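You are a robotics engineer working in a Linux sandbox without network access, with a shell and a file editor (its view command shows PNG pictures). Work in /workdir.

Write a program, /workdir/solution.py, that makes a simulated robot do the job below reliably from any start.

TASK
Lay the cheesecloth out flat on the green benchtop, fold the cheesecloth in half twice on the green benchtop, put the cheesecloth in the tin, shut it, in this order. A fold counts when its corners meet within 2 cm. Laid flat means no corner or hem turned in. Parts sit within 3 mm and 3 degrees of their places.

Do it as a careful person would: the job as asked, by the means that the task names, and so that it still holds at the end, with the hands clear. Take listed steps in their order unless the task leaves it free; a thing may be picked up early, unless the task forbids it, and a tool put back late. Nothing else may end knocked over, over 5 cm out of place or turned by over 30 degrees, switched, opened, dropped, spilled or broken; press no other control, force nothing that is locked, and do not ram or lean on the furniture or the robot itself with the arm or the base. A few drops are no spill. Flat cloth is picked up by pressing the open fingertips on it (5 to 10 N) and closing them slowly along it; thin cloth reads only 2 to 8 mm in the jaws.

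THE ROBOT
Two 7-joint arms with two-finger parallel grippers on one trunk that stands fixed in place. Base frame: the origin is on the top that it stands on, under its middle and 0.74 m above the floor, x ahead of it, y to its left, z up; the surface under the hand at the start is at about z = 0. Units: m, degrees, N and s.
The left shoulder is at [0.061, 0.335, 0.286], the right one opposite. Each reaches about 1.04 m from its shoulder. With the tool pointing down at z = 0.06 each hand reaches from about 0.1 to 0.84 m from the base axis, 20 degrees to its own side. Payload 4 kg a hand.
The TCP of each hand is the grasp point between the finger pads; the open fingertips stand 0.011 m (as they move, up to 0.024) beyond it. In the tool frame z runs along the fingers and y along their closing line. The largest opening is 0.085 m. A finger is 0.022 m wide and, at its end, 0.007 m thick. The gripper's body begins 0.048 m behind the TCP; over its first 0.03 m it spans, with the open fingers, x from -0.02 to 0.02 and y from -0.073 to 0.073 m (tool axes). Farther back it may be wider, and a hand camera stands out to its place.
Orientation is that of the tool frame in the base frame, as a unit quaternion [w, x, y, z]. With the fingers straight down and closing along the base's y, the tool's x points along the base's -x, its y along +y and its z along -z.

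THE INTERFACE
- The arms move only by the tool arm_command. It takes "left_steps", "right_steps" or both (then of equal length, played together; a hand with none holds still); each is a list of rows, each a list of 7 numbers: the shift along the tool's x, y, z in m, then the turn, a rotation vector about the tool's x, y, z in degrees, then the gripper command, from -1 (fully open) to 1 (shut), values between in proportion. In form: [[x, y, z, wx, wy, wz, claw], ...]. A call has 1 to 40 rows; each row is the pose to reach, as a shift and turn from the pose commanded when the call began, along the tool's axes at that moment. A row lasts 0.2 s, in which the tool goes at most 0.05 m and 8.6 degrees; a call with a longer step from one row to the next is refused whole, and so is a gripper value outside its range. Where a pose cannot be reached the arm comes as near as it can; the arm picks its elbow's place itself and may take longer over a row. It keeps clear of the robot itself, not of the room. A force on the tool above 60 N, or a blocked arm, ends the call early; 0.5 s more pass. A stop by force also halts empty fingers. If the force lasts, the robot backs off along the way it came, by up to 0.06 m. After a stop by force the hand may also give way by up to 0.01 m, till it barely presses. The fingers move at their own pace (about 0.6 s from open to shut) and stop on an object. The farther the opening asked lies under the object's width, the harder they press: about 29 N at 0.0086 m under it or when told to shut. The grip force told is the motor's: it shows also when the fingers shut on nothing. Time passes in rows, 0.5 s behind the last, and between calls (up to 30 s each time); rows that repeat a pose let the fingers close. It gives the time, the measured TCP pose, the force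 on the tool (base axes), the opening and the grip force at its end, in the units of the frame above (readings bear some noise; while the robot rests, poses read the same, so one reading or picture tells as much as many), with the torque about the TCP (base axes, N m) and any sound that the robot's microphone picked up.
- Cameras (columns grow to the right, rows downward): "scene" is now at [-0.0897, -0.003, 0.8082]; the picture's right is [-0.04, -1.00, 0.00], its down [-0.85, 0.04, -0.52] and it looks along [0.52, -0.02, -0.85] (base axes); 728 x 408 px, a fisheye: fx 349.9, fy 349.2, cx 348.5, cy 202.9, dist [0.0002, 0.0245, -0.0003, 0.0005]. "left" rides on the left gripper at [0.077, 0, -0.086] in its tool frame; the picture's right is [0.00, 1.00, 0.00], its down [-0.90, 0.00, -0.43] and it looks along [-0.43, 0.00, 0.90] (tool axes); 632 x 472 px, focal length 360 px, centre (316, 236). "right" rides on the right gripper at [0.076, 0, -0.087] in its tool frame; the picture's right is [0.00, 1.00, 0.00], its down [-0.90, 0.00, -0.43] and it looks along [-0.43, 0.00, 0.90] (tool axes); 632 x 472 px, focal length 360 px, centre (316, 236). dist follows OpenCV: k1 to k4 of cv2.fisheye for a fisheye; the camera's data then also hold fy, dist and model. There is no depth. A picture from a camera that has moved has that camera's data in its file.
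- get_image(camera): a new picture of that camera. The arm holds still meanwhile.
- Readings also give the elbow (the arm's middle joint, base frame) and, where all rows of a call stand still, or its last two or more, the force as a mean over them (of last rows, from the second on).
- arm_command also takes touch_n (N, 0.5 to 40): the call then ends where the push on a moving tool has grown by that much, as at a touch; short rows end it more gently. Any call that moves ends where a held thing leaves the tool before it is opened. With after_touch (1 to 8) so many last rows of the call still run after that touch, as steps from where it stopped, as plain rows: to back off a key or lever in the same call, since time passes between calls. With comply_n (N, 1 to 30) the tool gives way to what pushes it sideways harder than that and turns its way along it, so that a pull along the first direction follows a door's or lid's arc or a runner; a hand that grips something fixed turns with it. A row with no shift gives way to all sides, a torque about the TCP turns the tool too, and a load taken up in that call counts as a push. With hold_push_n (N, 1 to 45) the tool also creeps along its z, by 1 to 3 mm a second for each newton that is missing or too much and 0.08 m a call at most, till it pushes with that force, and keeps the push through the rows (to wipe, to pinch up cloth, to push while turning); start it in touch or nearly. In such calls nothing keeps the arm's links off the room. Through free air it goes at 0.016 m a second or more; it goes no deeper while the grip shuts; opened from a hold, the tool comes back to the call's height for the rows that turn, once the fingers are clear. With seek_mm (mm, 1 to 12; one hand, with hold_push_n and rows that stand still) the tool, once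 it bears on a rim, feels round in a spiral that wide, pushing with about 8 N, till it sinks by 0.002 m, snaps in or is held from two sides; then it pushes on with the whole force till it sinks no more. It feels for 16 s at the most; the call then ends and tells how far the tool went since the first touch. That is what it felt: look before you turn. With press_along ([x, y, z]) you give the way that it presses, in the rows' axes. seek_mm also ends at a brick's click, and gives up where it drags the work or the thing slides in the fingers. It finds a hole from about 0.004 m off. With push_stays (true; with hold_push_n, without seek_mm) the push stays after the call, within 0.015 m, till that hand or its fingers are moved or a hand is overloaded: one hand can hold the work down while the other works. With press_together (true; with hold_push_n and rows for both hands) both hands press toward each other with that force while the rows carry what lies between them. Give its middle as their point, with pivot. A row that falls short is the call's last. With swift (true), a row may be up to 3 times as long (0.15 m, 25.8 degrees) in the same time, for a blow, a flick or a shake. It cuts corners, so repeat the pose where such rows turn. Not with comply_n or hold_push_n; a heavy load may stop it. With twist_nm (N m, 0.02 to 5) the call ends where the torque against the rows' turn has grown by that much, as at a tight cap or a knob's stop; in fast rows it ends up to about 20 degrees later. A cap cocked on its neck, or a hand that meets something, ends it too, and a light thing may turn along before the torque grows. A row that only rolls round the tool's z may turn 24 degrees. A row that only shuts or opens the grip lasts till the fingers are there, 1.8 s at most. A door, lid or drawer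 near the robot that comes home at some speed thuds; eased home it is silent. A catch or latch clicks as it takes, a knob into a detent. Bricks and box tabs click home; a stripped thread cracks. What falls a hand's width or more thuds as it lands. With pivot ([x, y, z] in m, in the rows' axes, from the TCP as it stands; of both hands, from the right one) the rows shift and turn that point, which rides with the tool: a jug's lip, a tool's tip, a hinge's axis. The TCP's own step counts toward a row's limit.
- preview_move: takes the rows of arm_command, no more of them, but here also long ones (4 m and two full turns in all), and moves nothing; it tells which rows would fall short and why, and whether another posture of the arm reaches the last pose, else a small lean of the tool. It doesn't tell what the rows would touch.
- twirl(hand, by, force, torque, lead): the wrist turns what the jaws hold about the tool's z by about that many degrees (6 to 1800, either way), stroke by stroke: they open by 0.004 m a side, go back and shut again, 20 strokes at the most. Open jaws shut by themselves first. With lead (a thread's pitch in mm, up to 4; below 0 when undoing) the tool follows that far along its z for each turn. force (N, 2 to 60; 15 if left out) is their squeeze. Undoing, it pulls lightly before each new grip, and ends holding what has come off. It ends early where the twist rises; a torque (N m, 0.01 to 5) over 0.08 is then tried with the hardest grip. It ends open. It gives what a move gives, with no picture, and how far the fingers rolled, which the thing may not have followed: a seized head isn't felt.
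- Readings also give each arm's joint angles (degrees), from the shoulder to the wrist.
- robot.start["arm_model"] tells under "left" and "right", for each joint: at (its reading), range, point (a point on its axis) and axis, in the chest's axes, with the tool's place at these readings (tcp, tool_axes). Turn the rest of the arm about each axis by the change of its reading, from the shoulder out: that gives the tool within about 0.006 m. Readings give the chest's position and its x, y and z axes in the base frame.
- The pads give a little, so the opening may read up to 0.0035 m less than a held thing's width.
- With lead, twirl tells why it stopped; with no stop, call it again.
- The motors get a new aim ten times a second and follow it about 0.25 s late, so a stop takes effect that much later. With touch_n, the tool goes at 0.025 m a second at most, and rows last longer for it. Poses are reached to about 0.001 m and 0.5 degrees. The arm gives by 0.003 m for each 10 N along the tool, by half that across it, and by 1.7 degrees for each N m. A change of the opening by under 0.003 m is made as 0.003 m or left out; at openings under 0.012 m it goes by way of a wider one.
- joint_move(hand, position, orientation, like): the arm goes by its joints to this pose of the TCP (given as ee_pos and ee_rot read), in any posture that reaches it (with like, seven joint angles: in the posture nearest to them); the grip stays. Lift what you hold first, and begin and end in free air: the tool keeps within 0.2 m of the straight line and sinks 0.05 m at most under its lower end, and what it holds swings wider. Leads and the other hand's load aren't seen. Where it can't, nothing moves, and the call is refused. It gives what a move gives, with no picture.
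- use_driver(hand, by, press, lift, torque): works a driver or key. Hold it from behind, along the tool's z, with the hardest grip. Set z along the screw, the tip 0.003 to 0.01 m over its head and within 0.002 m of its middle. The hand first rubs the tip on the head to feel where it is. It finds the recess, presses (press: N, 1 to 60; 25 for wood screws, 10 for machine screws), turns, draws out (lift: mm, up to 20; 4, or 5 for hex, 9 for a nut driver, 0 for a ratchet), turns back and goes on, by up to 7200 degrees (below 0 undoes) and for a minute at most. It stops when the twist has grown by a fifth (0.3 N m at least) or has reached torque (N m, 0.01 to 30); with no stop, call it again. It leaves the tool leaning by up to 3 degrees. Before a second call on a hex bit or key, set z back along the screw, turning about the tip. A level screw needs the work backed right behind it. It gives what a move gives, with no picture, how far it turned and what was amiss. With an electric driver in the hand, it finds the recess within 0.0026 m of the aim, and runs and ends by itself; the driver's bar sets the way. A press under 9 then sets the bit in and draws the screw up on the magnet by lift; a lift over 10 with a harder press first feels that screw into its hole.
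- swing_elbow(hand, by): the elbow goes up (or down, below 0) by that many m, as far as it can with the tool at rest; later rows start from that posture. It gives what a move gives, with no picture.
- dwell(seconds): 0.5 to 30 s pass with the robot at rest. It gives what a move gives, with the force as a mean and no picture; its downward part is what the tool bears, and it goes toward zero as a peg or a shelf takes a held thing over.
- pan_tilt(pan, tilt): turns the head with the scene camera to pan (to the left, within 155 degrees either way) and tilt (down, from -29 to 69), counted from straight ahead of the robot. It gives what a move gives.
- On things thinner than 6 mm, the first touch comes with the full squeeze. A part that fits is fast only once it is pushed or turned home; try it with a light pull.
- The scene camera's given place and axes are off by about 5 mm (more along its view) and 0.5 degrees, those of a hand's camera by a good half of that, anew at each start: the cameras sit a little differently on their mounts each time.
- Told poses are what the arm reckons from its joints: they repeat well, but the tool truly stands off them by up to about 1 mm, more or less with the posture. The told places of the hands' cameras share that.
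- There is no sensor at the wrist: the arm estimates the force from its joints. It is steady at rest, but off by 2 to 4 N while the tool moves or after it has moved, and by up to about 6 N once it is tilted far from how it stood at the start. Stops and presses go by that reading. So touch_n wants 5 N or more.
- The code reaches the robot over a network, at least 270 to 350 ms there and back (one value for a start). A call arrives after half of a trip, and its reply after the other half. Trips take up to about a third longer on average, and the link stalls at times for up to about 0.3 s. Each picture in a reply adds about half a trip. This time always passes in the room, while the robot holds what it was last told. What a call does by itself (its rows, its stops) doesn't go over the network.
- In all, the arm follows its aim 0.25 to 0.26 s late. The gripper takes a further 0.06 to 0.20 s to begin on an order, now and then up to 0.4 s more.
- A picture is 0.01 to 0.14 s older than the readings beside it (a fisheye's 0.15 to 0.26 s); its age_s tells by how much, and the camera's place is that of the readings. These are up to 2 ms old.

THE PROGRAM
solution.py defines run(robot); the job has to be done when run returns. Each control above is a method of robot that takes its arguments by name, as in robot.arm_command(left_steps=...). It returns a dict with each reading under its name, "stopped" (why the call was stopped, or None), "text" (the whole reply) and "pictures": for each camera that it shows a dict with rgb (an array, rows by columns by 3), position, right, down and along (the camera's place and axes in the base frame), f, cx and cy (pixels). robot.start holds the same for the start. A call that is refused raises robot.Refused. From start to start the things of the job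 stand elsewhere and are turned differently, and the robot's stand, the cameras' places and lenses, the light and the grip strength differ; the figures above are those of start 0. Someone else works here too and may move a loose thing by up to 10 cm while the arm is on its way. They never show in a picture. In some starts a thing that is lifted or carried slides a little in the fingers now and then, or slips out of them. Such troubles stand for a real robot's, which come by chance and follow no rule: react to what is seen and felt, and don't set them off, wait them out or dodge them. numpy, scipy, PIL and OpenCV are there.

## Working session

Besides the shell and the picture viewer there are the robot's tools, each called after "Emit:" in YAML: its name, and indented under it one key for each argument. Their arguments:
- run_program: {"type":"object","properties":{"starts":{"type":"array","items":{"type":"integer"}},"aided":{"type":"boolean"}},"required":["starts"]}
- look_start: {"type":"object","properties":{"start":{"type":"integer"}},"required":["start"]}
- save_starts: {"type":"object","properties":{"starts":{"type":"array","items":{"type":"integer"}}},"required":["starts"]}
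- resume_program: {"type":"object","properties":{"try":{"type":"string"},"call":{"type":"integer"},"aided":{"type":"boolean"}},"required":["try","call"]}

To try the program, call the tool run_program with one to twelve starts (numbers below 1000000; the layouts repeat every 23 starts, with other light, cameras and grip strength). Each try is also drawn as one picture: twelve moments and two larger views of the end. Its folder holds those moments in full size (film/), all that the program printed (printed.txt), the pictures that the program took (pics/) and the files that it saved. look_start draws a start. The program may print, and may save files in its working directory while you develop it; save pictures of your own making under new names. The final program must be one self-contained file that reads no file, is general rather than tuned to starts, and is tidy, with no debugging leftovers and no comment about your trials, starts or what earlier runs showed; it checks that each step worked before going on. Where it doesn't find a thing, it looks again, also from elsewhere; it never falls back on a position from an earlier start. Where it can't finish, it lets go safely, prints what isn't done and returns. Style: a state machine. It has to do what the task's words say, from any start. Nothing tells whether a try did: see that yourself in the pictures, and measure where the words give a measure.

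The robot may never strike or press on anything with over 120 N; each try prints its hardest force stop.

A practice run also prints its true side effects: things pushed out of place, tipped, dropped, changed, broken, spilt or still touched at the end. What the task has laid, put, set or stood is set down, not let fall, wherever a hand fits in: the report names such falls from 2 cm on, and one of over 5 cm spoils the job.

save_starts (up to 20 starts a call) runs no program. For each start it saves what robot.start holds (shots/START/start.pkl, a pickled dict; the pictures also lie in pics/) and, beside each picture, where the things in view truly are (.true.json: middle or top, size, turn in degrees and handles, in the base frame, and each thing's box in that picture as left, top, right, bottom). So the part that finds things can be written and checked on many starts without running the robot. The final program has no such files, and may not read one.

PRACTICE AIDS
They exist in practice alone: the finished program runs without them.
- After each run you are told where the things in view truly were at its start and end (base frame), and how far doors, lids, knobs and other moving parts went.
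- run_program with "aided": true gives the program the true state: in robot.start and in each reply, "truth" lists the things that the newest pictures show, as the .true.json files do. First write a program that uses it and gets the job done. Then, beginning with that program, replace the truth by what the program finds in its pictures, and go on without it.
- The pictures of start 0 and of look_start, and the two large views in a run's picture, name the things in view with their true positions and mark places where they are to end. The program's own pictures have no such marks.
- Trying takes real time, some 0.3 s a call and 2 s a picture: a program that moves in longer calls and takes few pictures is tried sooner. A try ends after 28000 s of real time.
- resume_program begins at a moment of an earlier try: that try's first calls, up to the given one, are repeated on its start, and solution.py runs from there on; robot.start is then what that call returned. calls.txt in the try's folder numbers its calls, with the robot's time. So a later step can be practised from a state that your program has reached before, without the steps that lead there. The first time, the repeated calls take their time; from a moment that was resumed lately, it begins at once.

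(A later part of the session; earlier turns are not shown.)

```bash
cd /workdir; cat src/3_plan.py
```

```text
# ---------------------------------------------------------------- planning

BITE, HEM_MARGIN, SIDE_MARGIN = 0.031, 0.006, 0.015
HEM_DROP, DIAGONAL_DROP = CLOTH - BITE, 0.26
NARROWEST_HOLD, WIDEST_HOLD = 0.22, 0.43
LID_ROOM = 0.035


@dataclass
class Pinch:
    """An open hand on the cloth, and the anchor, where its fingers meet when they are shut.

    At a hem the outer finger starts beside the cloth and ploughs all layers against the inner
    one. With top_only both fingers start on the cloth and gather its top layer alone.
    """
    pose: Pose
    anchor: np.ndarray
    inward: float
    cost: float
    top_only: bool


def pinches_at(hand, anchor, inward, bite=BITE, top_only=False, tilt=3.0, ease=True):
    """The ways in which a hand can pinch at the anchor, closing along the inward heading.

    The tilt lowers the outer finger, or below 0 the inner one.
    """
    way, gap = direction(inward), bite + HEM_MARGIN
    centre, lean = (anchor, 0 * way) if top_only else (anchor - way * gap / 2, -tilt * way)
    poses = [Pose(centre, 0.0, yaw, gap, lean) for yaw in yaw_choices(hand, centre, inward + 90, 180)]
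    options = [eased(hand, pose) if ease else (0.0, pose) for pose in poses]
    return [Pinch(pose, anchor, inward, cost, top_only) for cost, pose in options]


def strokes_at(hand, edge, outward, reach):
    """The ways to iron up to an edge: a pinch in reverse, whose inner finger pins the cloth."""
    return pinches_at(hand, edge - reach * direction(outward), outward + 180, reach, tilt=-1.5)


def fingers_fit(pinch, eyes):
    """Whether the fingers come down on the benchtop and clear of the tin and the lid."""
    along, across = direction(pinch.inward), leftward(direction(pinch.inward))

    def footprint(half_length, half_width):
        return np.array([pinch.pose.xy + a * half_length * along + b * half_width * across
                         for a, b in ((1, 1), (-1, 1), (-1, -1), (1, -1))])

    half = pinch.pose.gap / 2
    return (depth_inside(eyes.bench, footprint(half + 0.002, 0.003)).min() > 0
            and clearance(footprint(half + 0.028, 0.02 + length(pinch.pose.lean) * 0.0008), eyes.tin.outline()) > 0
            and clearance(footprint(half + 0.015, 0.016), eyes.lid.outline()) > 0)


def leaned_apart(pinches):
    """The pinches with the wrists leaned away from each other as far as they need, and the cost of it all."""
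    options = []
    for angle in (0, 8, 16, 24):
        poses = {}
        for hand, pinch in pinches.items():
            way = direction(pinch.pose.yaw)
            away = pinch.anchor - np.mean([other.anchor for other in pinches.values()], axis=0)
            poses[hand] = pinch.pose.but(lean=np.add(pinch.pose.lean, way * angle * np.sign(way @ away)))
        tight = crowding(*(arm_balls(*entry) for entry in poses.items()))
        costs = [tight] + [strain(hand, pose) + length(pose.lean) * 0.015 for hand, pose in poses.items()]
        options.append((costs, {hand: replace(pinches[hand], pose=pose) for hand, pose in poses.items()}))
        if tight == 0:
            break
    return min(options, key=lambda option: total(option[0]))


def touchdown(drop, run):
    return ((run, drop + 0.05), (run - 0.005, drop + 0.016), (max(run - 0.125, drop - 0.04), drop - 0.034),
            (0.5 * drop, 0.44 * drop), (0.19 * drop, 0.125 * drop), (0.06 * drop, 0.012), (0.0, 0.006))


@dataclass
class Workplace:
    """Where the flat cloth is to lie, the way it is laid, and the run-up that the arms allow."""
    centre: np.ndarray
    yaw: float
    run_up: float

    def point(self, ahead, left):
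        return self.centre + ahead * direction(self.yaw) + left * direction(self.yaw + 90)

    def outline(self):
        return square(self.centre, self.yaw, CLOTH)

    def stages(self, drop=HEM_DROP):
        """Laying cloth that hangs by that drop: how far the hands are from their goal, and how high.

        The free hem touches down on a shallow slope, so that it trails and is not tucked under.
        """
        return touchdown(drop, min(self.run_up, drop + 0.15))

    def holding(self, hand, span, yaw, stage):
        """The cost and the pose of a hand at a stage of the laying, that span from the other hand."""
        back, z = stage
        return eased(hand, Pose(self.point(CLOTH / 2 - BITE - back, SIDE[hand] * span / 2), z, yaw, 0.0), z < 0.1)

    def reach_costs(self):
        """What it costs the arms to hang the cloth up here and to pinch its near and its far corners."""
        costs = []
        for back, z in (self.stages()[0], (CLOTH - 2 * BITE, 0.0), (0.0, 0.0)):
            spots = {hand: self.point(CLOTH / 2 - BITE - back, SIDE[hand] * (CLOTH / 2 - SIDE_MARGIN)) for hand in HANDS}
            options = {hand: easiest(hand, Pose(spots[hand], z, self.yaw + 90, 0.0), 180, z < 0.1) for hand in HANDS}
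            costs += [cost for cost, _ in options.values()] + [crowding(*(arm_balls(hand, options[hand][1]) for hand in HANDS))]
        return costs


def workplaces(eyes):
    """Places for the flat cloth, by the room round them and the ease of reach. The lid may have to make way."""
    roomy = []
    for x, y, yaw in itertools.product(np.arange(0.28, 0.56, 0.015), np.arange(-0.18, 0.19, 0.02), range(-45, 46, 15)):
        place = Workplace(np.array([x, y]), float(yaw), 0.0)
        outline = place.outline()
        edge = ramp(depth_inside(eyes.bench, outline).min(), 0.045, 0.012)
        near_tin = ramp(clearance(outline, eyes.tin.outline()), 0.08, 0.025) if edge < 1 else 1
        if near_tin < 1:
            near_lid = ramp(clearance(outline, eyes.lid.outline()), 0.06, LID_ROOM)
            near_posts = max(ramp(length(place.point(-0.16, SIDE[hand] * 0.16) - SHOULDER[hand][:2]), 0.27, 0.1)
                             for hand in HANDS)
            room = edge ** 2 + near_tin ** 2 + 0.3 * min(near_lid, 1) + 0.02 * near_lid + abs(yaw) / 70 + 8 * y ** 2
            roomy.append((room + near_posts ** 2, room, place))
    rated = []
    for _, room, place in sorted(roomy, key=lambda entry: entry[0])[:60]:
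        for run_up in (0.43, 0.40, 0.37, 0.34):
            option = replace(place, run_up=run_up)
            costs = np.array(option.reach_costs())
            rated.append((room + (costs ** 2).sum() + 10 * ramp(costs.max(), 0.9, 1.9) + 5 * (0.43 - run_up), option))
            if costs[:3].max() < 0.3:
                break
    return [place for _, place in sorted(rated, key=lambda entry: entry[0])]


def tip_pinches(hand, tip, sense, top_only):
    """The ways to pinch a tip. A square one is pinched across the hem that follows (sense 1) or precedes it."""
    turn = sense * max(0.0, 45 - max(0.0, abs(tip.opening - 90) - 10))
    depth = 0.05 if top_only else 0.035 + 0.015 * ramp(tip.opening, 70, 40)
    anchor = tip.xy + depth * direction(tip.inward + 0.42 * turn)
    return pinches_at(hand, anchor, tip.inward + turn, top_only=top_only)


def hem_doubt(cloth, tips, start, end):
    """How unlikely it is that two tips, the end anticlockwise from the start, are the ends of one hem."""
    arc = (end.arc - start.arc) % cloth.girth
    passed = [tip.merit for tip in tips if 0 < (tip.arc - start.arc) % cloth.girth < arc]
    usual = min(CLOTH, cloth.girth / 4)
    return (2 - start.merit - end.merit + 0.6 * max(passed + [0.0]) + ramp(arc, usual + 0.04, usual + 0.22)
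            + ramp(arc / usual, 0.8, 0.25) + ramp(length(end.xy - start.xy), CLOTH + 0.015, CLOTH + 0.07))


def best_hem_grip(cloth, place, eyes, bias, top_only):
    """The two-handed grip on the tips that most likely end one hem: the pinches and the yaws to lay it with.

    bias(start, end) adds to the doubt about two tips, and top_only(tip) tells how to pinch one.
    Laying the cloth turned over leaves the pinched pleats on top, where they can be ironed.
    """
    tips = cloth.tips()[:8]
    light = [top_only(tip) for tip in tips]
    unturned = 0.15 + ramp(cloth.area / CLOTH ** 2, 0.6, 0.95)

    def reachable(hand, k, sense):
        return [pinch for pinch in tip_pinches(hand, tips[k], sense, light[k]) if fingers_fit(pinch, eyes)]

    best = math.inf, None
    for doubt, first, second in sorted((hem_doubt(cloth, tips, tips[a], tips[b]) + bias(tips[a], tips[b]), a, b)
                                       for a, b in itertools.permutations(range(len(tips)), 2)):
        if doubt > best[0]:
            break
        for turned_over in (True, False):
            left, right = ((first, 1), (second, -1)) if turned_over else ((second, -1), (first, 1))
            for pair in itertools.product(reachable("left", *left), reachable("right", *right)):
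                cost, grip = hem_grip(dict(zip(HANDS, pair)), place, turned_over)
                best = min(best, (doubt + cost + (0 if turned_over else unturned), grip), key=lambda option: option[0])
    return best[1]


def hem_grip(pinches, place, turned_over):
    """The cost of lifting and laying the cloth with these pinches, and the grip."""
    apart = pinches["left"].anchor - pinches["right"].anchor
    swing = abs(wrap(heading(apart) - place.yaw - 90))
    if swing > 115 or max(pinch.cost for pinch in pinches.values()) > 1:
        return math.inf, None
    costs, pinches = leaned_apart(pinches)
    inward, span = place.yaw + (0 if turned_over else 180), max(length(apart), NARROWEST_HOLD)
    yaws, hang = {}, {}
    for hand, pinch in pinches.items():
        wanted = pinch.pose.yaw + wrap(inward - pinch.inward)
        middle = easiest_yaw(hand, place.point(0.0, SIDE[hand] * span / 2))
        yaws[hand] = float(np.clip(wanted, middle - 135, middle + 135))
        (high, hang[hand]), (low, _) = (place.holding(hand, span, yaws[hand], place.stages()[k]) for k in (0, -1))
        costs += [high, low, abs(wanted - yaws[hand]) / 60]
    costs.append(max(crowding(*(arm_balls(hand, between(pinches[hand].pose, hang[hand], share)) for hand in HANDS))
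                     for share in (0.25, 0.5, 0.75, 1)))
    return 0.4 * total(costs) + (swing / 180) ** 2, (pinches, yaws)


@dataclass
class Style:
    """How a hem is taken, carried over and let go."""
    shares: tuple
    bite: float
    tilt: float
    push: float
    rock: float
    least: float
    height: float
    short: float
    aside: float
    rest: float
    slide: float
    sweep: float
    reach: float


FIRST = Style((0.06, 0.94), 0.026, 3.0, 14, 0, 0.0006, 0.165, 0.016, 0.0, 0.010, 0.0175, 0.0, 0.0)
SECOND = Style((0.45,), 0.034, 2.0, 7, 4, 0.0006, 0.06, 0.022, 0.0, 0.011, 0.0, 0.035, 0.0)
STOWING = Style((0.0,), 0.05, 3.0, 14, 0, 0.0006, 0.0, 0.0, 0.0, 0.014, 0.0, 0.02, 0.0)
STOW_SIDE, STOW_FLIP = 0, False


@dataclass
class Fold:
    """A way to fold: the pinches, the poses at the top of the arc and at its end, and where the cloth will then lie."""
    cost: float
    pinches: dict
    tops: dict
    goals: dict
    across: np.ndarray
    outline: np.ndarray


def plan_fold(corners, side, eyes, style, loose=(0.0, 0.0)):
    """The cheapest way to carry that side of the cloth over to the opposite one. Shares count from the loose end."""
    lifted, targets = corners[[side, (side + 1) % 4]], corners[[(side + 3) % 4, (side + 2) % 4]]
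    across = unit(targets.mean(axis=0) - lifted.mean(axis=0))
    best = Fold(math.inf, {}, {}, {}, across, np.vstack([(lifted + targets) / 2, targets[::-1]]))
    shares = np.array(style.shares) if (lifted[0] - lifted[1]) @ loose >= 0 else 1 - np.array(style.shares)
    anchors, goals = (ends[0] + np.outer(shares, ends[1] - ends[0]) + by
                      for ends, by in ((lifted, style.bite * across), (targets, style.aside * np.array(loose) - style.short * across)))
    for hands in itertools.permutations(HANDS, len(shares)):
        for choice in itertools.product(*(pinches_at(hand, anchor, heading(across), style.bite, tilt=style.tilt, ease=False)
                                          for hand, anchor in zip(hands, anchors))):
            pinches, cost, stations = dict(zip(hands, choice)), 0.0, []
            arrivals = {hand: Pose(goal, style.rest, pinches[hand].pose.yaw, 0.0) for hand, goal in zip(hands, goals)}
            tops = {hand: pose.but(xy=(pose.xy + pinches[hand].anchor) / 2, z=style.height) for hand, pose in arrivals.items()}
            for poses, stiffness in (({hand: pinches[hand].pose for hand in hands}, 0.035), (arrivals, 0.015), (tops, 0.015)):
                if cost < best.cost:
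                    more, poses = eased_together(poses, stiffness)
                    cost += more
                    stations.append(poses)
            if cost < best.cost:
                pinches = {hand: replace(pinch, pose=stations[0][hand]) for hand, pinch in pinches.items()}
                if all(fingers_fit(pinch, eyes) for pinch in pinches.values()):
                    best = replace(best, cost=cost, pinches=pinches, goals=stations[1], tops=stations[2])
    return best


def second_fold(corners, first, eyes):
    """The best way to fold the strip that a fold in that direction has left, and its cost with that of stowing."""
    folds = [plan_fold(corners, side, eyes, SECOND, first) for side, (a, b) in enumerate(sides(corners)) if length(b - a) < 0.75 * CLOTH]
    return min(((fold.cost + min(plan_stowing(fold.outline, [first, fold.across], eyes)[0], 9), fold) for fold in folds),
               key=lambda option: option[0])


def first_fold(corners, laid, eyes):
    """The best way to fold the flat cloth, and its cost with that of the steps after it.

    The hem that it was laid by, in that direction, is curled up and makes the neatest fold.
    """
    folds = [plan_fold(corners, side, eyes, FIRST) for side in range(4)]
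    return min(((fold.cost + 1 + fold.across @ laid + (second_fold(fold.outline, fold.across, eyes)[0] if fold.cost < math.inf else 0), fold)
                for fold in folds), key=lambda option: option[0])


def plan_stowing(corners, folds, eyes):
    """The cheapest way to hang the packet up by its loose corners and draw it down along a diagonal of the tin.

    Returns the cost, the hand, the pinch, the poses on the way down, and the direction of the diagonal.
    """
    style = STOWING
    corner, share = max(corners, key=lambda point: point @ sum(folds)), style.shares[0]
    if share:
        other = min(sorted(corners, key=lambda point: length(point - corner))[1:3], key=lambda point: -point @ folds[STOW_SIDE])
        spot, half, ways = corner + share * (other - corner), CLOTH / 4, 0
        inward = heading(corners.mean(axis=0) - (corner + other) / 2)
        steps = ((-0.012 - half, 0.24), (-0.012 - half, 0.165), (0.02 - half, 0.115), (-0.015, 0.055), (half - style.bite - 0.022, 0.025), (half - style.bite - 0.01, 0.014))
    else:
        spot, half, ways, inward = corner, CLOTH / 2 / math.sqrt(2), 45, heading(corners.mean(axis=0) - corner)
        steps = ((0.01 - half, 0.30), (0.01 - half, 0.23), (0.05 - half, 0.16), (0.0, 0.087), (half - style.bite - 0.01, 0.03), (half - style.bite + 0.005, 0.014))
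    options = [(math.inf, None, None, None, None)]
    for hand, k in itertools.product(HANDS, range(4)):
        way = direction(eyes.tin.yaw + ways + 90 * k)
        turn = wrap(heading(way if STOW_FLIP else -way) - inward)
        aside = (spot - corners.mean(axis=0)) @ direction(inward + 90) * direction(inward + turn + 90)
        for pinch in pinches_at(hand, spot + style.bite * direction(inward), inward, style.bite, tilt=style.tilt):
            if pinch.cost < 1 and fingers_fit(pinch, eyes) and length(eyes.tin.centre - SHOULDER[hand][:2]) < 0.75:
                path = [eased(hand, Pose(eyes.tin.centre + aside + ahead * way, z, pinch.pose.yaw + turn, 0.0), z < 0.1) for ahead, z in steps]
                cost = total([pinch.cost, max(cost for cost, _ in path)]) + abs(turn) / 1000
                options.append((cost, hand, pinch, [pose for _, pose in path], way))
    return min(options, key=lambda option: option[0])


def knob_pose(lid, yaw, lean):
    """The open hand round the knob of a lid, leaning toward its yaw."""
    knob = lid.centre - 0.02 * np.array(lid.slope)
    return Pose(knob - direction(yaw) * 0.019 * math.sin(math.radians(lean)),
                lid.z + 0.005 + abs(lean) * 0.0002 + 0.03 * length(lid.slope), yaw, 0.075, direction(yaw) * lean)


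def lid_grip(hand, lid, goal):
    """The cheapest grip that takes the lid to the goal: its cost, its first pose and its last."""
    options = []
    turn = wrap(goal.yaw - lid.yaw, 90)
    for lean in (0, 10, -10, 20, -20):
        for yaw in yaw_choices(hand, lid.centre, lid.yaw, 22.5):
            start, end = knob_pose(lid, yaw, lean), knob_pose(goal, yaw + turn, lean)
            cost = max(strain(hand, start), strain(hand, end)) + abs(lean) * 0.025 + 2 * abs(direction(yaw) @ lid.slope)
            options.append((cost + abs(yaw - easiest_yaw(hand, lid.centre)) / 2000, start, end))
        if min(option[0] for option in options) < 0.25:
            break
    return min(options, key=lambda option: option[0])


def lid_move(eyes, keep_clear, to_hand=None):
    """A hand and a near, free spot for the lid, which to_hand must reach if it is given. None if there is none."""
    def reach(hand, lid):
        return easiest(hand, knob_pose(lid, 0.0, 0), 60)[0]

    posts = [square(foot, 0.0, 0.1) for foot in (np.zeros(2), *(SHOULDER[hand][:2] for hand in HANDS))]
    along, across = eyes.bench[1] - eyes.bench[0], eyes.bench[3] - eyes.bench[0]
    spots = []
    for a, b in itertools.product(*(np.arange(LID / 2 - 0.015, length(way) - LID / 2 + 0.02, 0.015)
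                                    for way in (along, across))):
        spot = Box(eyes.bench[0] + a * unit(along) + b * unit(across), heading(along), LID, LID_PLATE)
        cramp = max(ramp(depth_inside(eyes.bench, spot.outline()).min(), 0.02, -0.025),
                    *(ramp(clearance(spot.outline(), other), 0.05, 0.01)
                      for other in (eyes.tin.outline(), *posts, *keep_clear)))
        remote = ramp(length(spot.centre - SHOULDER[to_hand][:2]), 0.56, 0.8) if to_hand else 0.0
        spots += [(cramp ** 2 + remote + length(spot.centre - eyes.lid.centre), spot)] if cramp < 1 else []
    taking, options = {hand: reach(hand, eyes.lid) for hand in HANDS}, []
    for (cost, spot), hand in itertools.product(sorted(spots, key=lambda entry: entry[0]), HANDS):
        if taking[hand] < 1 and all(cost < option[0] for option in options):
            effort = total([taking[hand], reach(hand, spot), reach(to_hand or hand, spot)])
            options += [(cost + 2 * effort, hand, spot)] if effort < math.inf else []
    return min(options, key=lambda option: option[0])[1:] if options else None
```

```bash
cd /workdir; cat src/4_job.py
```

```text
# ---------------------------------------------------------------- the job

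FLAT, HALF = (0.338, 0.368), (0.16, 0.192)
EMPTY = 0.0006
STEPS = ("lay the cloth flat", "fold it once", "fold it again", "put it in the tin", "shut the tin")


class Job:
    """The state machine: each state is a method that returns the next one, or None at the end."""

    VISITS = {"survey": 6, "make_room": 6, "inspect": 60, "spread": 24, "unfold": 8, "iron": 20, "fold_once": 8, "fold_again": 8, "brush": 6, "press": 8,
              "stow": 6, "check_tin": 12, "take_out": 5, "bring_lid": 16, "shut": 10, "check_lid": 10, "finish": 2}

    def __init__(self, robot):
        self.robot = robot
        self.arms = Arms(robot)
        self.eyes = Eyes(robot, self.arms)
        self.dice = np.random.default_rng(0)
        self.visits = Counter()
        self.done = 0
        self.folds = []
        self.place = self.cloth = self.corners = self.expected = self.open_corner = None
        self.flaws, self.ironings = [], 0
        self.last_held, self.held_a_hem = None, False
        self.best_area, self.stalls = 0.0, 0

    def run(self):
        state = self.survey
        while state:
            name = state.__name__
            self.visits[name] += 1
            try:
                if self.visits[name] > self.VISITS[name]:
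                    raise Stuck(f"'{name}' was tried too often")
                state = state()
            except (Setback, self.robot.Refused) as trouble:
                print(f"{name}: {trouble}")
                self.let_go()
                state = self.after(trouble)
            except Stuck as trouble:
                self.let_go()
                print(f"Stopped, as {trouble}. Not done: {', '.join(STEPS[self.done:])}.")
                return

    def after(self, trouble):
        """The state that looks at things anew after a setback."""
        if isinstance(trouble, Lost) or (self.place is None and self.done < 4):
            return self.survey
        return self.bring_lid if self.done >= 4 else self.inspect

    # ------------------------------------------------------------ states

    def survey(self):
        eyes = self.eyes
        eyes.survey()
        if self.done >= 4:
            return self.bring_lid
        self.place, self.cloth = None, eyes.search_cloth()
        if eyes.hand is None:
            eyes.calibrate()
        eyes.tin, _ = eyes.measure(eyes.tin, False, eyes.hand)
        return self.make_room

    def make_room(self):
        """Choose where to spread the cloth, and move the lid aside if it lies there."""
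        eyes = self.eyes
        heap = [bounding_rectangle(self.cloth.outline)] if self.cloth else []
        for place in workplaces(eyes)[::2]:
            free = clearance(place.outline(), eyes.lid.outline()) > LID_ROOM
            move = None if free else lid_move(eyes, [square(place.centre, place.yaw, CLOTH + 2 * LID_ROOM), *heap])
            if free or move:
                if move:
                    self.move_lid(*move, heap)
                self.place = place
                self.expected = (self.cloth.centre, place.yaw) if self.cloth else None
                return self.inspect
        raise Stuck("there is no room to lay the cloth flat")

    def inspect(self):
        """Look at the cloth and choose the step that its shape calls for."""
        cloth = self.cloth = self.look_at_cloth()
        if cloth is None:
            return self.check_tin
        shapes = ((FLAT, FLAT, self.fold_once), (FLAT, HALF, self.fold_again), (HALF, HALF, self.stow))
        for count, (long_side, short_side, state) in enumerate(shapes[:len(self.folds) + 1]):
            self.corners = cloth.shaped(long_side, short_side)
            if self.corners is None or depth_inside(self.eyes.bench, self.corners).min() < 0:
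                continue
            self.folds = self.folds[:count]
            self.flaws = cloth.flaws(self.corners)
            if count == 2 and len(cloth.creases(0.006)) > 700:
                if self.ironings < 2:
                    return self.brush
            elif not self.flaws:
                self.done, self.best_area = count + 1, 0.0
                return state
            elif self.ironings < 2:
                return self.iron
        packet = len(self.folds) == 2 and cloth.area < 0.4 * CLOTH ** 2
        self.open_corner = sum(self.folds) if packet else None
        self.folds, self.done = [], 0
        return self.unfold if packet else self.spread

    def unfold(self):
        """A packet that has turned out badly is opened by the top one of its loose corners."""
        tip = max(self.cloth.tips(), key=lambda tip: tip.xy @ self.open_corner)
        options = [(pinch.cost, hand, pinch) for hand in HANDS for pinch in tip_pinches(hand, tip, 0, True)
                   if pinch.cost < 1 and fingers_fit(pinch, self.eyes)]
        if not options:
            return self.spread
        self.expected, self.last_held = (self.place.centre, self.place.yaw), None
        self.pull_out(*min(options, key=lambda option: option[0])[1:])
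        return self.inspect

    def spread(self):
        """Hang the cloth up by two tips and lay it down; tips that were hidden come out that way.

        Chance has the more say in the choice of tips the longer the cloth has not come out any wider.
        """
        self.stalls = 0 if self.cloth.area > self.best_area + 0.008 else self.stalls + 1
        self.best_area, self.ironings = max(self.best_area, self.cloth.area), 0
        layered = 0.36 < self.cloth.area / CLOTH ** 2 < 0.62

        def was_held(tip):
            return self.last_held is not None and np.linalg.norm(self.last_held - tip.xy, axis=1).min() < 0.07

        def bias(start, end):
            known = (-1.0 if self.held_a_hem else 1.5) if was_held(start) and was_held(end) else 0.0
            return known + 0.1 * min(self.stalls, 4) * self.dice.standard_normal()

        def top_only(tip):
            if was_held(tip):
                return layered and self.held_a_hem
            return layered and self.stalls > 0 and 65 < tip.opening < 130 and self.dice.random() < 0.7

        grip = best_hem_grip(self.cloth, self.place, self.eyes, bias, top_only)
        self.expected, self.last_held, self.held_a_hem = (self.place.centre, self.place.yaw), None, False
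        if grip is None or self.stalls % 6 == 5:
            self.pull_out(*self.single_pinch())
        else:
            self.pinch(grip[0])
            self.lay(grip[1])
        return self.inspect

    def iron(self):
        """Stroke turned corners and hems outward."""
        self.ironings += 1
        for edge, outward in self.flaws:
            options = [(stroke.cost + length(edge - SHOULDER[hand][:2]), hand, stroke) for hand in HANDS
                       for stroke in strokes_at(hand, edge, outward, 0.072) if stroke.cost < 1 and fingers_fit(stroke, self.eyes)]
            if options:
                _, hand, stroke = min(options, key=lambda option: option[0])
                self.approach({hand: stroke.pose.but(xy=stroke.anchor, gap=0.0)})
                self.stroke({hand: stroke})
        return self.inspect

    def fold_once(self):
        return self.fold(first_fold(self.corners, direction(self.place.yaw), self.eyes)[1], FIRST)

    def fold_again(self):
        return self.fold(second_fold(self.corners, self.folds[0], self.eyes)[1], SECOND)

    def brush(self):
        """Sweep a hem that has flopped back over the packet forward again."""
        self.ironings += 1
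        ahead, loose = self.folds[-1], self.folds[0]
        hem = np.mean(sorted(self.corners, key=lambda point: point @ ahead)[2:], axis=0)
        start = hem - 0.125 * ahead + 0.02 * (self.ironings - 1) * loose
        hand, pose = self.easiest_hand(Pose(start, 0.0095, heading(ahead) + 90, 0.0))
        end = pose.shifted(0.135 * ahead)
        self.approach({hand: pose})
        self.arms.move(Leg({hand: pose}, 0.015), Leg({hand: end}, 0.012), {hand: end.but(z=0.05)})
        return self.inspect

    def press(self):
        """Pat the loose corners of a fold down on each other."""
        ranked = sorted(self.corners, key=lambda point: -point @ sum(self.folds))
        for corner in ranked[:3 - len(self.folds)]:
            nearest = sorted(self.corners, key=lambda point: length(point - corner))[1:3]
            spot = corner + 0.015 * sum(unit(other - corner) for other in nearest)
            hand, pose = self.easiest_hand(Pose(spot, 0.012, heading(self.folds[-1]) + 90, 0.0))
            self.approach({hand: pose})
            self.pat(hand, pose)
        return self.fold_again if len(self.folds) == 1 else self.stow

    def stow(self):
        """Hang the packet up by its loose corners and draw it down into the tin."""
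        arms = self.arms
        cost, hand, pinch, path, way = plan_stowing(self.corners, self.folds, self.eyes)
        if cost == math.inf:
            return self.start_over()
        self.pinch({hand: pinch}, STOWING.push, STOWING.rock)
        held, inward = arms.pose[hand].but(lean=(0.0, 0.0)), direction(pinch.inward)
        self.carry(Leg({hand: held.shifted(0.04 * inward, z=path[0].z / 2)}, 0.02),
                   Leg({hand: eased(hand, held.shifted(0.1 * inward, z=path[0].z), False)[1]}, 0.02),
                   Leg({hand: path[0]}, 0.025, arc=True), Leg({hand: path[0]}, rows=3))
        self.carry(*(Leg({hand: pose}, 0.015) for pose in path[1:]))
        self.release([hand], STOWING.sweep * way, 0 * way, 0.07)
        return self.check_tin

    def check_tin(self):
        """See whether the folded cloth lies inside the tin."""
        eyes = self.eyes
        eyes.tin, view = eyes.measure(eyes.tin, False, eyes.hand)
        self.cloth = find_cloth_in_tin(view, eyes.tin)
        if self.cloth is None:
            self.expected = None
            return self.inspect
        if len(self.folds) == 2 and self.cloth.shaped(HALF, HALF) is not None:
            self.done = 4
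            return self.bring_lid
        return self.take_out

    def take_out(self):
        """The cloth lies in the tin, but not folded: back onto the benchtop with it."""
        self.folds, self.done, self.best_area = [], 0, 0.0
        hand, tin = self.eyes.hand, self.eyes.tin
        spots = square(tin.centre, tin.yaw, 0.12)
        anchor = min([*spots, *(spots + np.roll(spots, 1, axis=0)) / 2, tin.centre], key=lambda spot: length(spot - self.cloth.centre))
        self.expected = self.place.centre, self.place.yaw
        self.pull_out(hand, min(pinches_at(hand, anchor, tin.yaw, top_only=True), key=lambda pinch: pinch.cost))
        return self.inspect

    def bring_lid(self):
        """Get the lid onto the benchtop within reach of the hand at the tin."""
        eyes = self.eyes
        on_tin = clearance(eyes.lid.outline(), eyes.tin.outline()) < 0.005
        effort = max(lid_grip(eyes.hand, eyes.lid, self.seat())[0], viewpoint(eyes.hand, eyes.lid.centre, LID_PLATE + 0.42, eyes.lid.yaw, 90.0)[0])
        if not on_tin and effort < 0.5 + 0.05 * self.visits["bring_lid"]:
            return self.shut
        move = lid_move(eyes, [], eyes.hand)
        if move is None:
            raise Stuck("the lid is out of reach")
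        self.move_lid(*move, [])
        return self.check_tin if on_tin else self.bring_lid

    def shut(self):
        """Measure the tin and the lid with the same camera, and lower the one into the other."""
        eyes, hand = self.eyes, self.eyes.hand
        eyes.tin, _ = eyes.measure(eyes.tin, False, hand)
        eyes.lid, _ = eyes.measure(eyes.lid, True, hand)
        if lid_grip(hand, eyes.lid, self.seat())[0] > 1.5:
            return self.bring_lid
        self.carry_lid(hand, self.seat(), TIN_RIM + 0.01)
        return self.check_lid

    def check_lid(self):
        """See whether the lid sits level, low and square in the tin."""
        eyes, seat = self.eyes, self.seat()
        lid = eyes.lid = eyes.measure(eyes.lid, True, eyes.hand)[0]
        if (length(lid.centre - seat.centre) > 0.008 or abs(wrap(lid.yaw - seat.yaw, 90)) > 3
                or lid.z > seat.z + 0.0035 or lid.tilt() > 1.2):
            raise Setback("the lid does not sit in the tin")
        self.done = 5
        return self.finish

    def finish(self):
        with suppress(Setback):
            self.arms.travel({hand: rest_pose(hand) for hand in HANDS})
        print("Done: the cloth is folded twice and lies in the shut tin.")

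    # ------------------------------------------------------------ handling the cloth

    def look_at_cloth(self):
        """The cloth as a hand camera sees it from above, or None where it is not on the benchtop."""
        eyes, cloth = self.eyes, None
        for attempt in range(4):
            if self.expected is None:
                cloth = eyes.search_cloth()
                if cloth is None:
                    return None
                self.expected = cloth.centre, self.place.yaw
            centre, yaw = self.expected
            height = (0.6, 0.5, 0.42)[len(self.folds)] if attempt == 0 else 0.62
            view = eyes.look_down(centre, height, yaw, 180.0)
            if eyes.boxes_moved(view):
                raise Lost("the tin or the lid has moved")
            cloth = eyes.cloth_in(view, centre, 0.36, 0.001)
            if cloth and (cloth.whole or attempt >= 2):
                return cloth
            if cloth:
                a, b, c, _ = bounding_rectangle(cloth.outline)
                self.expected = (a + c) / 2, heading(min(b - a, c - b, key=length))
            else:
                self.expected = None
        return cloth

    def approach(self, poses):
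        """Bring these hands over their poses, and the other one out of the way."""
        idle = {hand: rest_pose(hand) for hand in HANDS if hand not in poses}
        self.arms.travel({**idle, **{hand: pose.but(z=0.065) for hand, pose in poses.items()}})

    def pinch(self, pinches, push=14, rock=0):
        """Press the open fingers on the cloth, close them along it, and make sure that they hold it."""
        arms = self.arms
        self.approach({hand: pinch.pose for hand, pinch in pinches.items()})
        arms.move({hand: pinch.pose.but(z=0.006) for hand, pinch in pinches.items()}, touch=14)
        if max(arms.pose[hand].z for hand in pinches) > 0.035:
            raise Setback("the fingers met something above the cloth")
        push = 5 if any(pinch.top_only for pinch in pinches.values()) else push
        arms.send([arms.all(pinches)] * 4, hold_push_n=push)
        arms.send([{hand: arms.pose[hand].shifted((pinch.anchor - pinch.pose.xy) * share, gap=pinch.pose.gap * (1 - share),
                                                  lean=arms.pose[hand].lean - rock * share ** 2 * direction(pinch.inward))
                    for hand, pinch in pinches.items()} for share in (*np.linspace(0, 1, CLOSE_ROWS + 1)[1:], 1.0)], hold_push_n=push)
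        arms.lift(pinches, 0.02)
        if min(map(arms.opening, pinches)) < EMPTY:
            raise Setback("the fingers closed on nothing")

    def carry(self, *legs):
        """Move with a load, which must stay in the fingers."""
        hands = {hand for leg in legs for hand in leg.poses}
        if not self.arms.move(*legs, watch=True) or min(map(self.arms.opening, hands)) < EMPTY:
            raise Setback("the load slipped out of the fingers")

    def release(self, hands, sweep, slide=0.0, height=0.04):
        """Open the fingers, sliding meanwhile, and sweep on to tip the pleat that they held outward."""
        opened = {hand: pose.shifted(slide) for hand, pose in self.arms.all(hands, gap=max(0.03, 2 * length(slide))).items()}
        swept = {hand: pose.shifted(sweep) for hand, pose in opened.items()}
        self.arms.move(Leg(opened, rows=3), Leg(swept, 0.008), {hand: pose.but(z=height) for hand, pose in swept.items()})

    def put_down(self, hands, outward, bite, sweep, reach, slide=0.0):
        """Let go of a hem that reaches outward from the fingers by the bite, and iron it."""
        strokes = {}
        for hand in hands:
            pose = self.arms.pose[hand]
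            options = strokes_at(hand, pose.xy + (bite + 0.2 * sweep) * outward, heading(outward), reach)
            stroke = min(options, key=lambda option: abs(option.pose.yaw - pose.yaw))
            if reach and abs(stroke.pose.yaw - pose.yaw) < 45 and stroke.cost < 1 and fingers_fit(stroke, self.eyes):
                strokes[hand] = stroke
        self.release(hands, sweep * outward, slide * outward)
        if strokes:
            self.stroke(strokes)

    def stroke(self, strokes):
        """Press the shut fingers on the cloth and open them so that only the outer one moves."""
        arms = self.arms
        shut = {hand: stroke.pose.but(xy=stroke.anchor, gap=0.0) for hand, stroke in strokes.items()}
        arms.move(Leg({hand: pose.but(z=0.04) for hand, pose in shut.items()}, rows=3),
                  Leg({hand: pose.but(z=0.007) for hand, pose in shut.items()}, 0.015))
        arms.send([arms.all(strokes)] * 4, hold_push_n=8)
        arms.send([{hand: arms.pose[hand].shifted((stroke.pose.xy - stroke.anchor) * share, gap=stroke.pose.gap * share,
                                                  z=arms.pose[hand].z - retreat(stroke.pose.gap * share))
                    for hand, stroke in strokes.items()} for share in (*np.linspace(0.125, 1, 8), 1.0)], hold_push_n=8)
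        arms.lift(strokes, 0.04)

    def lay(self, yaws):
        """Hang the cloth up, draw it taut between the hands, and lay it down away from the robot."""
        arms, place = self.arms, self.place

        def poses(span, stage):
            return {hand: place.holding(hand, span, yaws[hand], stage)[1] for hand in HANDS}

        def held_span():
            return length(arms.pose["left"].xy - arms.pose["right"].xy)

        top = place.stages()[0]
        room = min(clearance(place.outline(), box.outline()) for box in (self.eyes.tin, self.eyes.lid))
        widest = next((span for span in np.arange(min(WIDEST_HOLD, CLOTH + 2 * room - 0.06), CLOTH, -0.02)
                       if all(place.holding(hand, span, yaws[hand], top)[0] < 0.8 for hand in HANDS)), CLOTH)
        self.carry(Leg(arms.all(z=0.1), 0.025))
        if held_span() < NARROWEST_HOLD:
            apart = unit(arms.pose["left"].xy - arms.pose["right"].xy) * (NARROWEST_HOLD - held_span()) / 2
            if not arms.move(Leg({hand: arms.pose[hand].shifted(SIDE[hand] * apart) for hand in HANDS}, 0.004), touch=8):
                self.open_and_rise(["right"], 0.04, 0.03)
                arms.travel({"right": rest_pose("right")})
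                return self.trail("left")
        self.carry(Leg(poses(np.clip(held_span() - 0.008, NARROWEST_HOLD, widest), top), 0.03))
        span = widest if arms.move(Leg(poses(widest, top), 0.004), touch=6) else held_span() - 0.006
        a_hem = span < CLOTH - 0.005
        self.carry(*(Leg(poses(span, stage), 0.025 if stage[0] else 0.01)
                     for stage in place.stages(HEM_DROP if a_hem else DIAGONAL_DROP)))
        self.last_held = np.array([arms.pose[hand].xy for hand in HANDS])
        self.put_down(HANDS, direction(place.yaw), BITE, LAY_SWEEP, LAY_REACH if a_hem else 0)

    def single_pinch(self):
        """A hand and a good tip for it alone, or else the middle of the cloth."""
        options = [(pinch.cost - tip.merit + 0.2 * self.dice.standard_normal(), hand, pinch) for tip in self.cloth.tips()
                   for hand in HANDS for pinch in tip_pinches(hand, tip, 0, self.stalls % 2 == 1)]
        options += [(pinch.cost + 2, hand, pinch) for hand in HANDS for inward in (0, 90)
                    for pinch in pinches_at(hand, self.cloth.centre, inward, top_only=True)]
        options = [option for option in options if option[2].cost < 1.2 and fingers_fit(option[2], self.eyes)]
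        if not options:
            raise Stuck("the cloth is out of reach")
        return min(options, key=lambda option: option[0])[1:]

    def pull_out(self, hand, pinch):
        """Hang the cloth up by one point and trail it slantwise over the workplace."""
        self.pinch({hand: pinch})
        self.trail(hand)

    def trail(self, hand):
        middle = easiest_yaw(hand, self.place.centre)
        yaw = float(np.clip(self.arms.pose[hand].yaw, middle - 90, middle + 90))
        path = [eased(hand, Pose(self.place.point(ahead, SIDE[hand] * left), z, yaw, 0.0), z < 0.1)[1]
                for ahead, left, z in ((-0.13, -0.15, 0.40), (0.0, 0.0, 0.2), (0.1, 0.13, 0.04), (0.12, 0.15, 0.008))]
        self.carry(Leg({hand: eased(hand, self.arms.pose[hand].but(z=0.3, lean=(0.0, 0.0)), False)[1]}, 0.03),
                   Leg({hand: path[0]}, 0.03, arc=True), *(Leg({hand: pose}, 0.025) for pose in path[1:]))
        self.release([hand], 0.02 * direction(self.place.yaw))

    def fold(self, fold, style):
        """Pinch two corners and carry them over, so high that the cloth hangs and drags nothing along."""
        if fold.cost == math.inf:
            return self.start_over()
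        self.pinch(fold.pinches, style.push, style.rock)
        self.folds.append(fold.across)
        self.expected, self.ironings = (fold.outline.mean(axis=0), heading(fold.across)), 0
        self.last_held, self.held_a_hem = fold.outline[2:], len(self.folds) == 1
        starts = self.arms.all(fold.pinches)
        self.carry(*(Leg({hand: between(starts[hand], top, share).but(z=z) for hand, top in fold.tops.items()}, step)
                     for share, z, step in ((0.06, 0.02, 0.01), (0.4, 0.48 * style.height, 0.02), (1.0, style.height, 0.02))),
                   *(Leg({hand: between(fold.tops[hand], goal, share).but(z=z + 0.0002 * length(goal.lean)) for hand, goal in fold.goals.items()}, step)
                     for share, z, step in ((0.6, 0.48 * style.height, 0.02), (0.94, style.rest + 0.012, 0.02), (1.0, style.rest, 0.007))))
        self.put_down(list(fold.pinches), fold.across, style.short + 0.004, style.sweep, style.reach, style.slide)
        return self.inspect

    def easiest_hand(self, pose):
        """The hand that takes this pose most easily, either way round, and its own form of the pose."""
        options = {hand: easiest(hand, pose, 180) for hand in HANDS}
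        hand = min(HANDS, key=lambda each: options[each][0] + length(pose.xy - SHOULDER[each][:2]))
        return hand, options[hand][1]

    def pat(self, hand, pose):
        """Press the shut fingers on the cloth there."""
        arms = self.arms
        arms.move(Leg({hand: pose.but(z=max(arms.pose[hand].z, 0.05))}, rows=3), Leg({hand: pose}, 0.015))
        arms.send([arms.all([hand])] * 8, hold_push_n=14)
        arms.lift([hand], 0.05)

    def start_over(self):
        self.folds, self.done = [], 0
        return self.spread

    # ------------------------------------------------------------ handling the lid

    def seat(self):
        """The lid as it lies in the shut tin."""
        return replace(self.eyes.tin, size=LID, z=TIN_RIM + LID_PLATE - LID_PLUG, slope=(0.0, 0.0))

    def move_lid(self, hand, spot, obstacles):
        """Put the lid on a free spot, carrying it no higher than the things on the way demand."""
        eyes = self.eyes
        eyes.lid, _ = eyes.measure(eyes.lid, True, hand)
        _, start, end = lid_grip(hand, eyes.lid, spot)
        way = [between(start, end, share, SHOULDER[hand][:2]) for share in np.linspace(0, 1, 15)]
        free = all(clearance(square(pose.xy, eyes.lid.yaw + pose.yaw - start.yaw, LID), other) > 0.005
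                   for pose in way for other in (eyes.tin.outline(), *obstacles))
        self.carry_lid(hand, spot, 0.015 if free else 0.075)

    def carry_lid(self, hand, goal, height):
        """Take the lid by its knob, carry it with its underside at that height, and set it down at the goal."""
        arms, eyes = self.arms, self.eyes
        _, start, end = lid_grip(hand, eyes.lid, goal)
        arms.travel({hand: start.but(z=start.z + 0.042)})
        if not arms.move({hand: start}, touch=14):
            raise Setback("the fingers met something at the knob")
        arms.move(Leg({hand: start.but(gap=KNOB + 0.01)}), Leg({hand: start.but(gap=0.0)}, rows=2))
        if abs(arms.opening(hand) - KNOB) > 0.004:
            raise Setback("the knob is not between the fingers")
        start, end = start.but(gap=0.0), end.but(gap=0.0)
        above = max(end.z - goal.z + LID_PLATE + height, start.z + 0.012)
        try:
            self.carry(Leg({hand: start.but(z=above)}, 0.015), Leg({hand: end.but(z=above)}, 0.025, arc=True),
                       Leg({hand: end.but(z=min(above, end.z + 0.014))}, 0.015, rows=3))
        except Setback:
            eyes.lid = replace(eyes.lid, centre=arms.pose[hand].xy, yaw=eyes.lid.yaw + arms.pose[hand].yaw - start.yaw)
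            raise
        eyes.lid = goal
        arms.move(Leg({hand: end.but(z=end.z - 0.001)}, 0.003), touch=20)
        self.open_and_rise([hand], 0.075, 0.1)

    # ------------------------------------------------------------ letting go

    def open_and_rise(self, hands, gap, by):
        self.arms.move(Leg(self.arms.all(hands, gap=gap), rows=2), within=1.0)
        self.arms.lift(hands, by)

    def let_go(self):
        """Lower whatever the hands hold until it rests, open them and lift them clear."""
        arms = self.arms
        try:
            for hand in HANDS:
                if arms.gap[hand] == 0 and arms.opening(hand) > EMPTY and arms.pose[hand].z > 0.015:
                    arms.move({hand: arms.pose[hand].but(z=min(arms.pose[hand].z, 0.12))}, within=1.0)
                    arms.move({hand: arms.pose[hand].but(z=0.012)}, touch=14, within=1.0)
            for hand in HANDS:
                if arms.pose[hand].z < 0.13 or arms.gap[hand] == 0:
                    self.open_and_rise([hand], max(arms.gap[hand], arms.opening(hand) + 0.03), max(0.0, 0.13 - arms.pose[hand].z))
        except (Setback, self.robot.Refused) as trouble:
            print(f"letting go: {trouble}")


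LAY_SWEEP, LAY_REACH, CLOSE_ROWS = 0.02, 0.062, 4


def run(robot):
    Job(robot).run()
```

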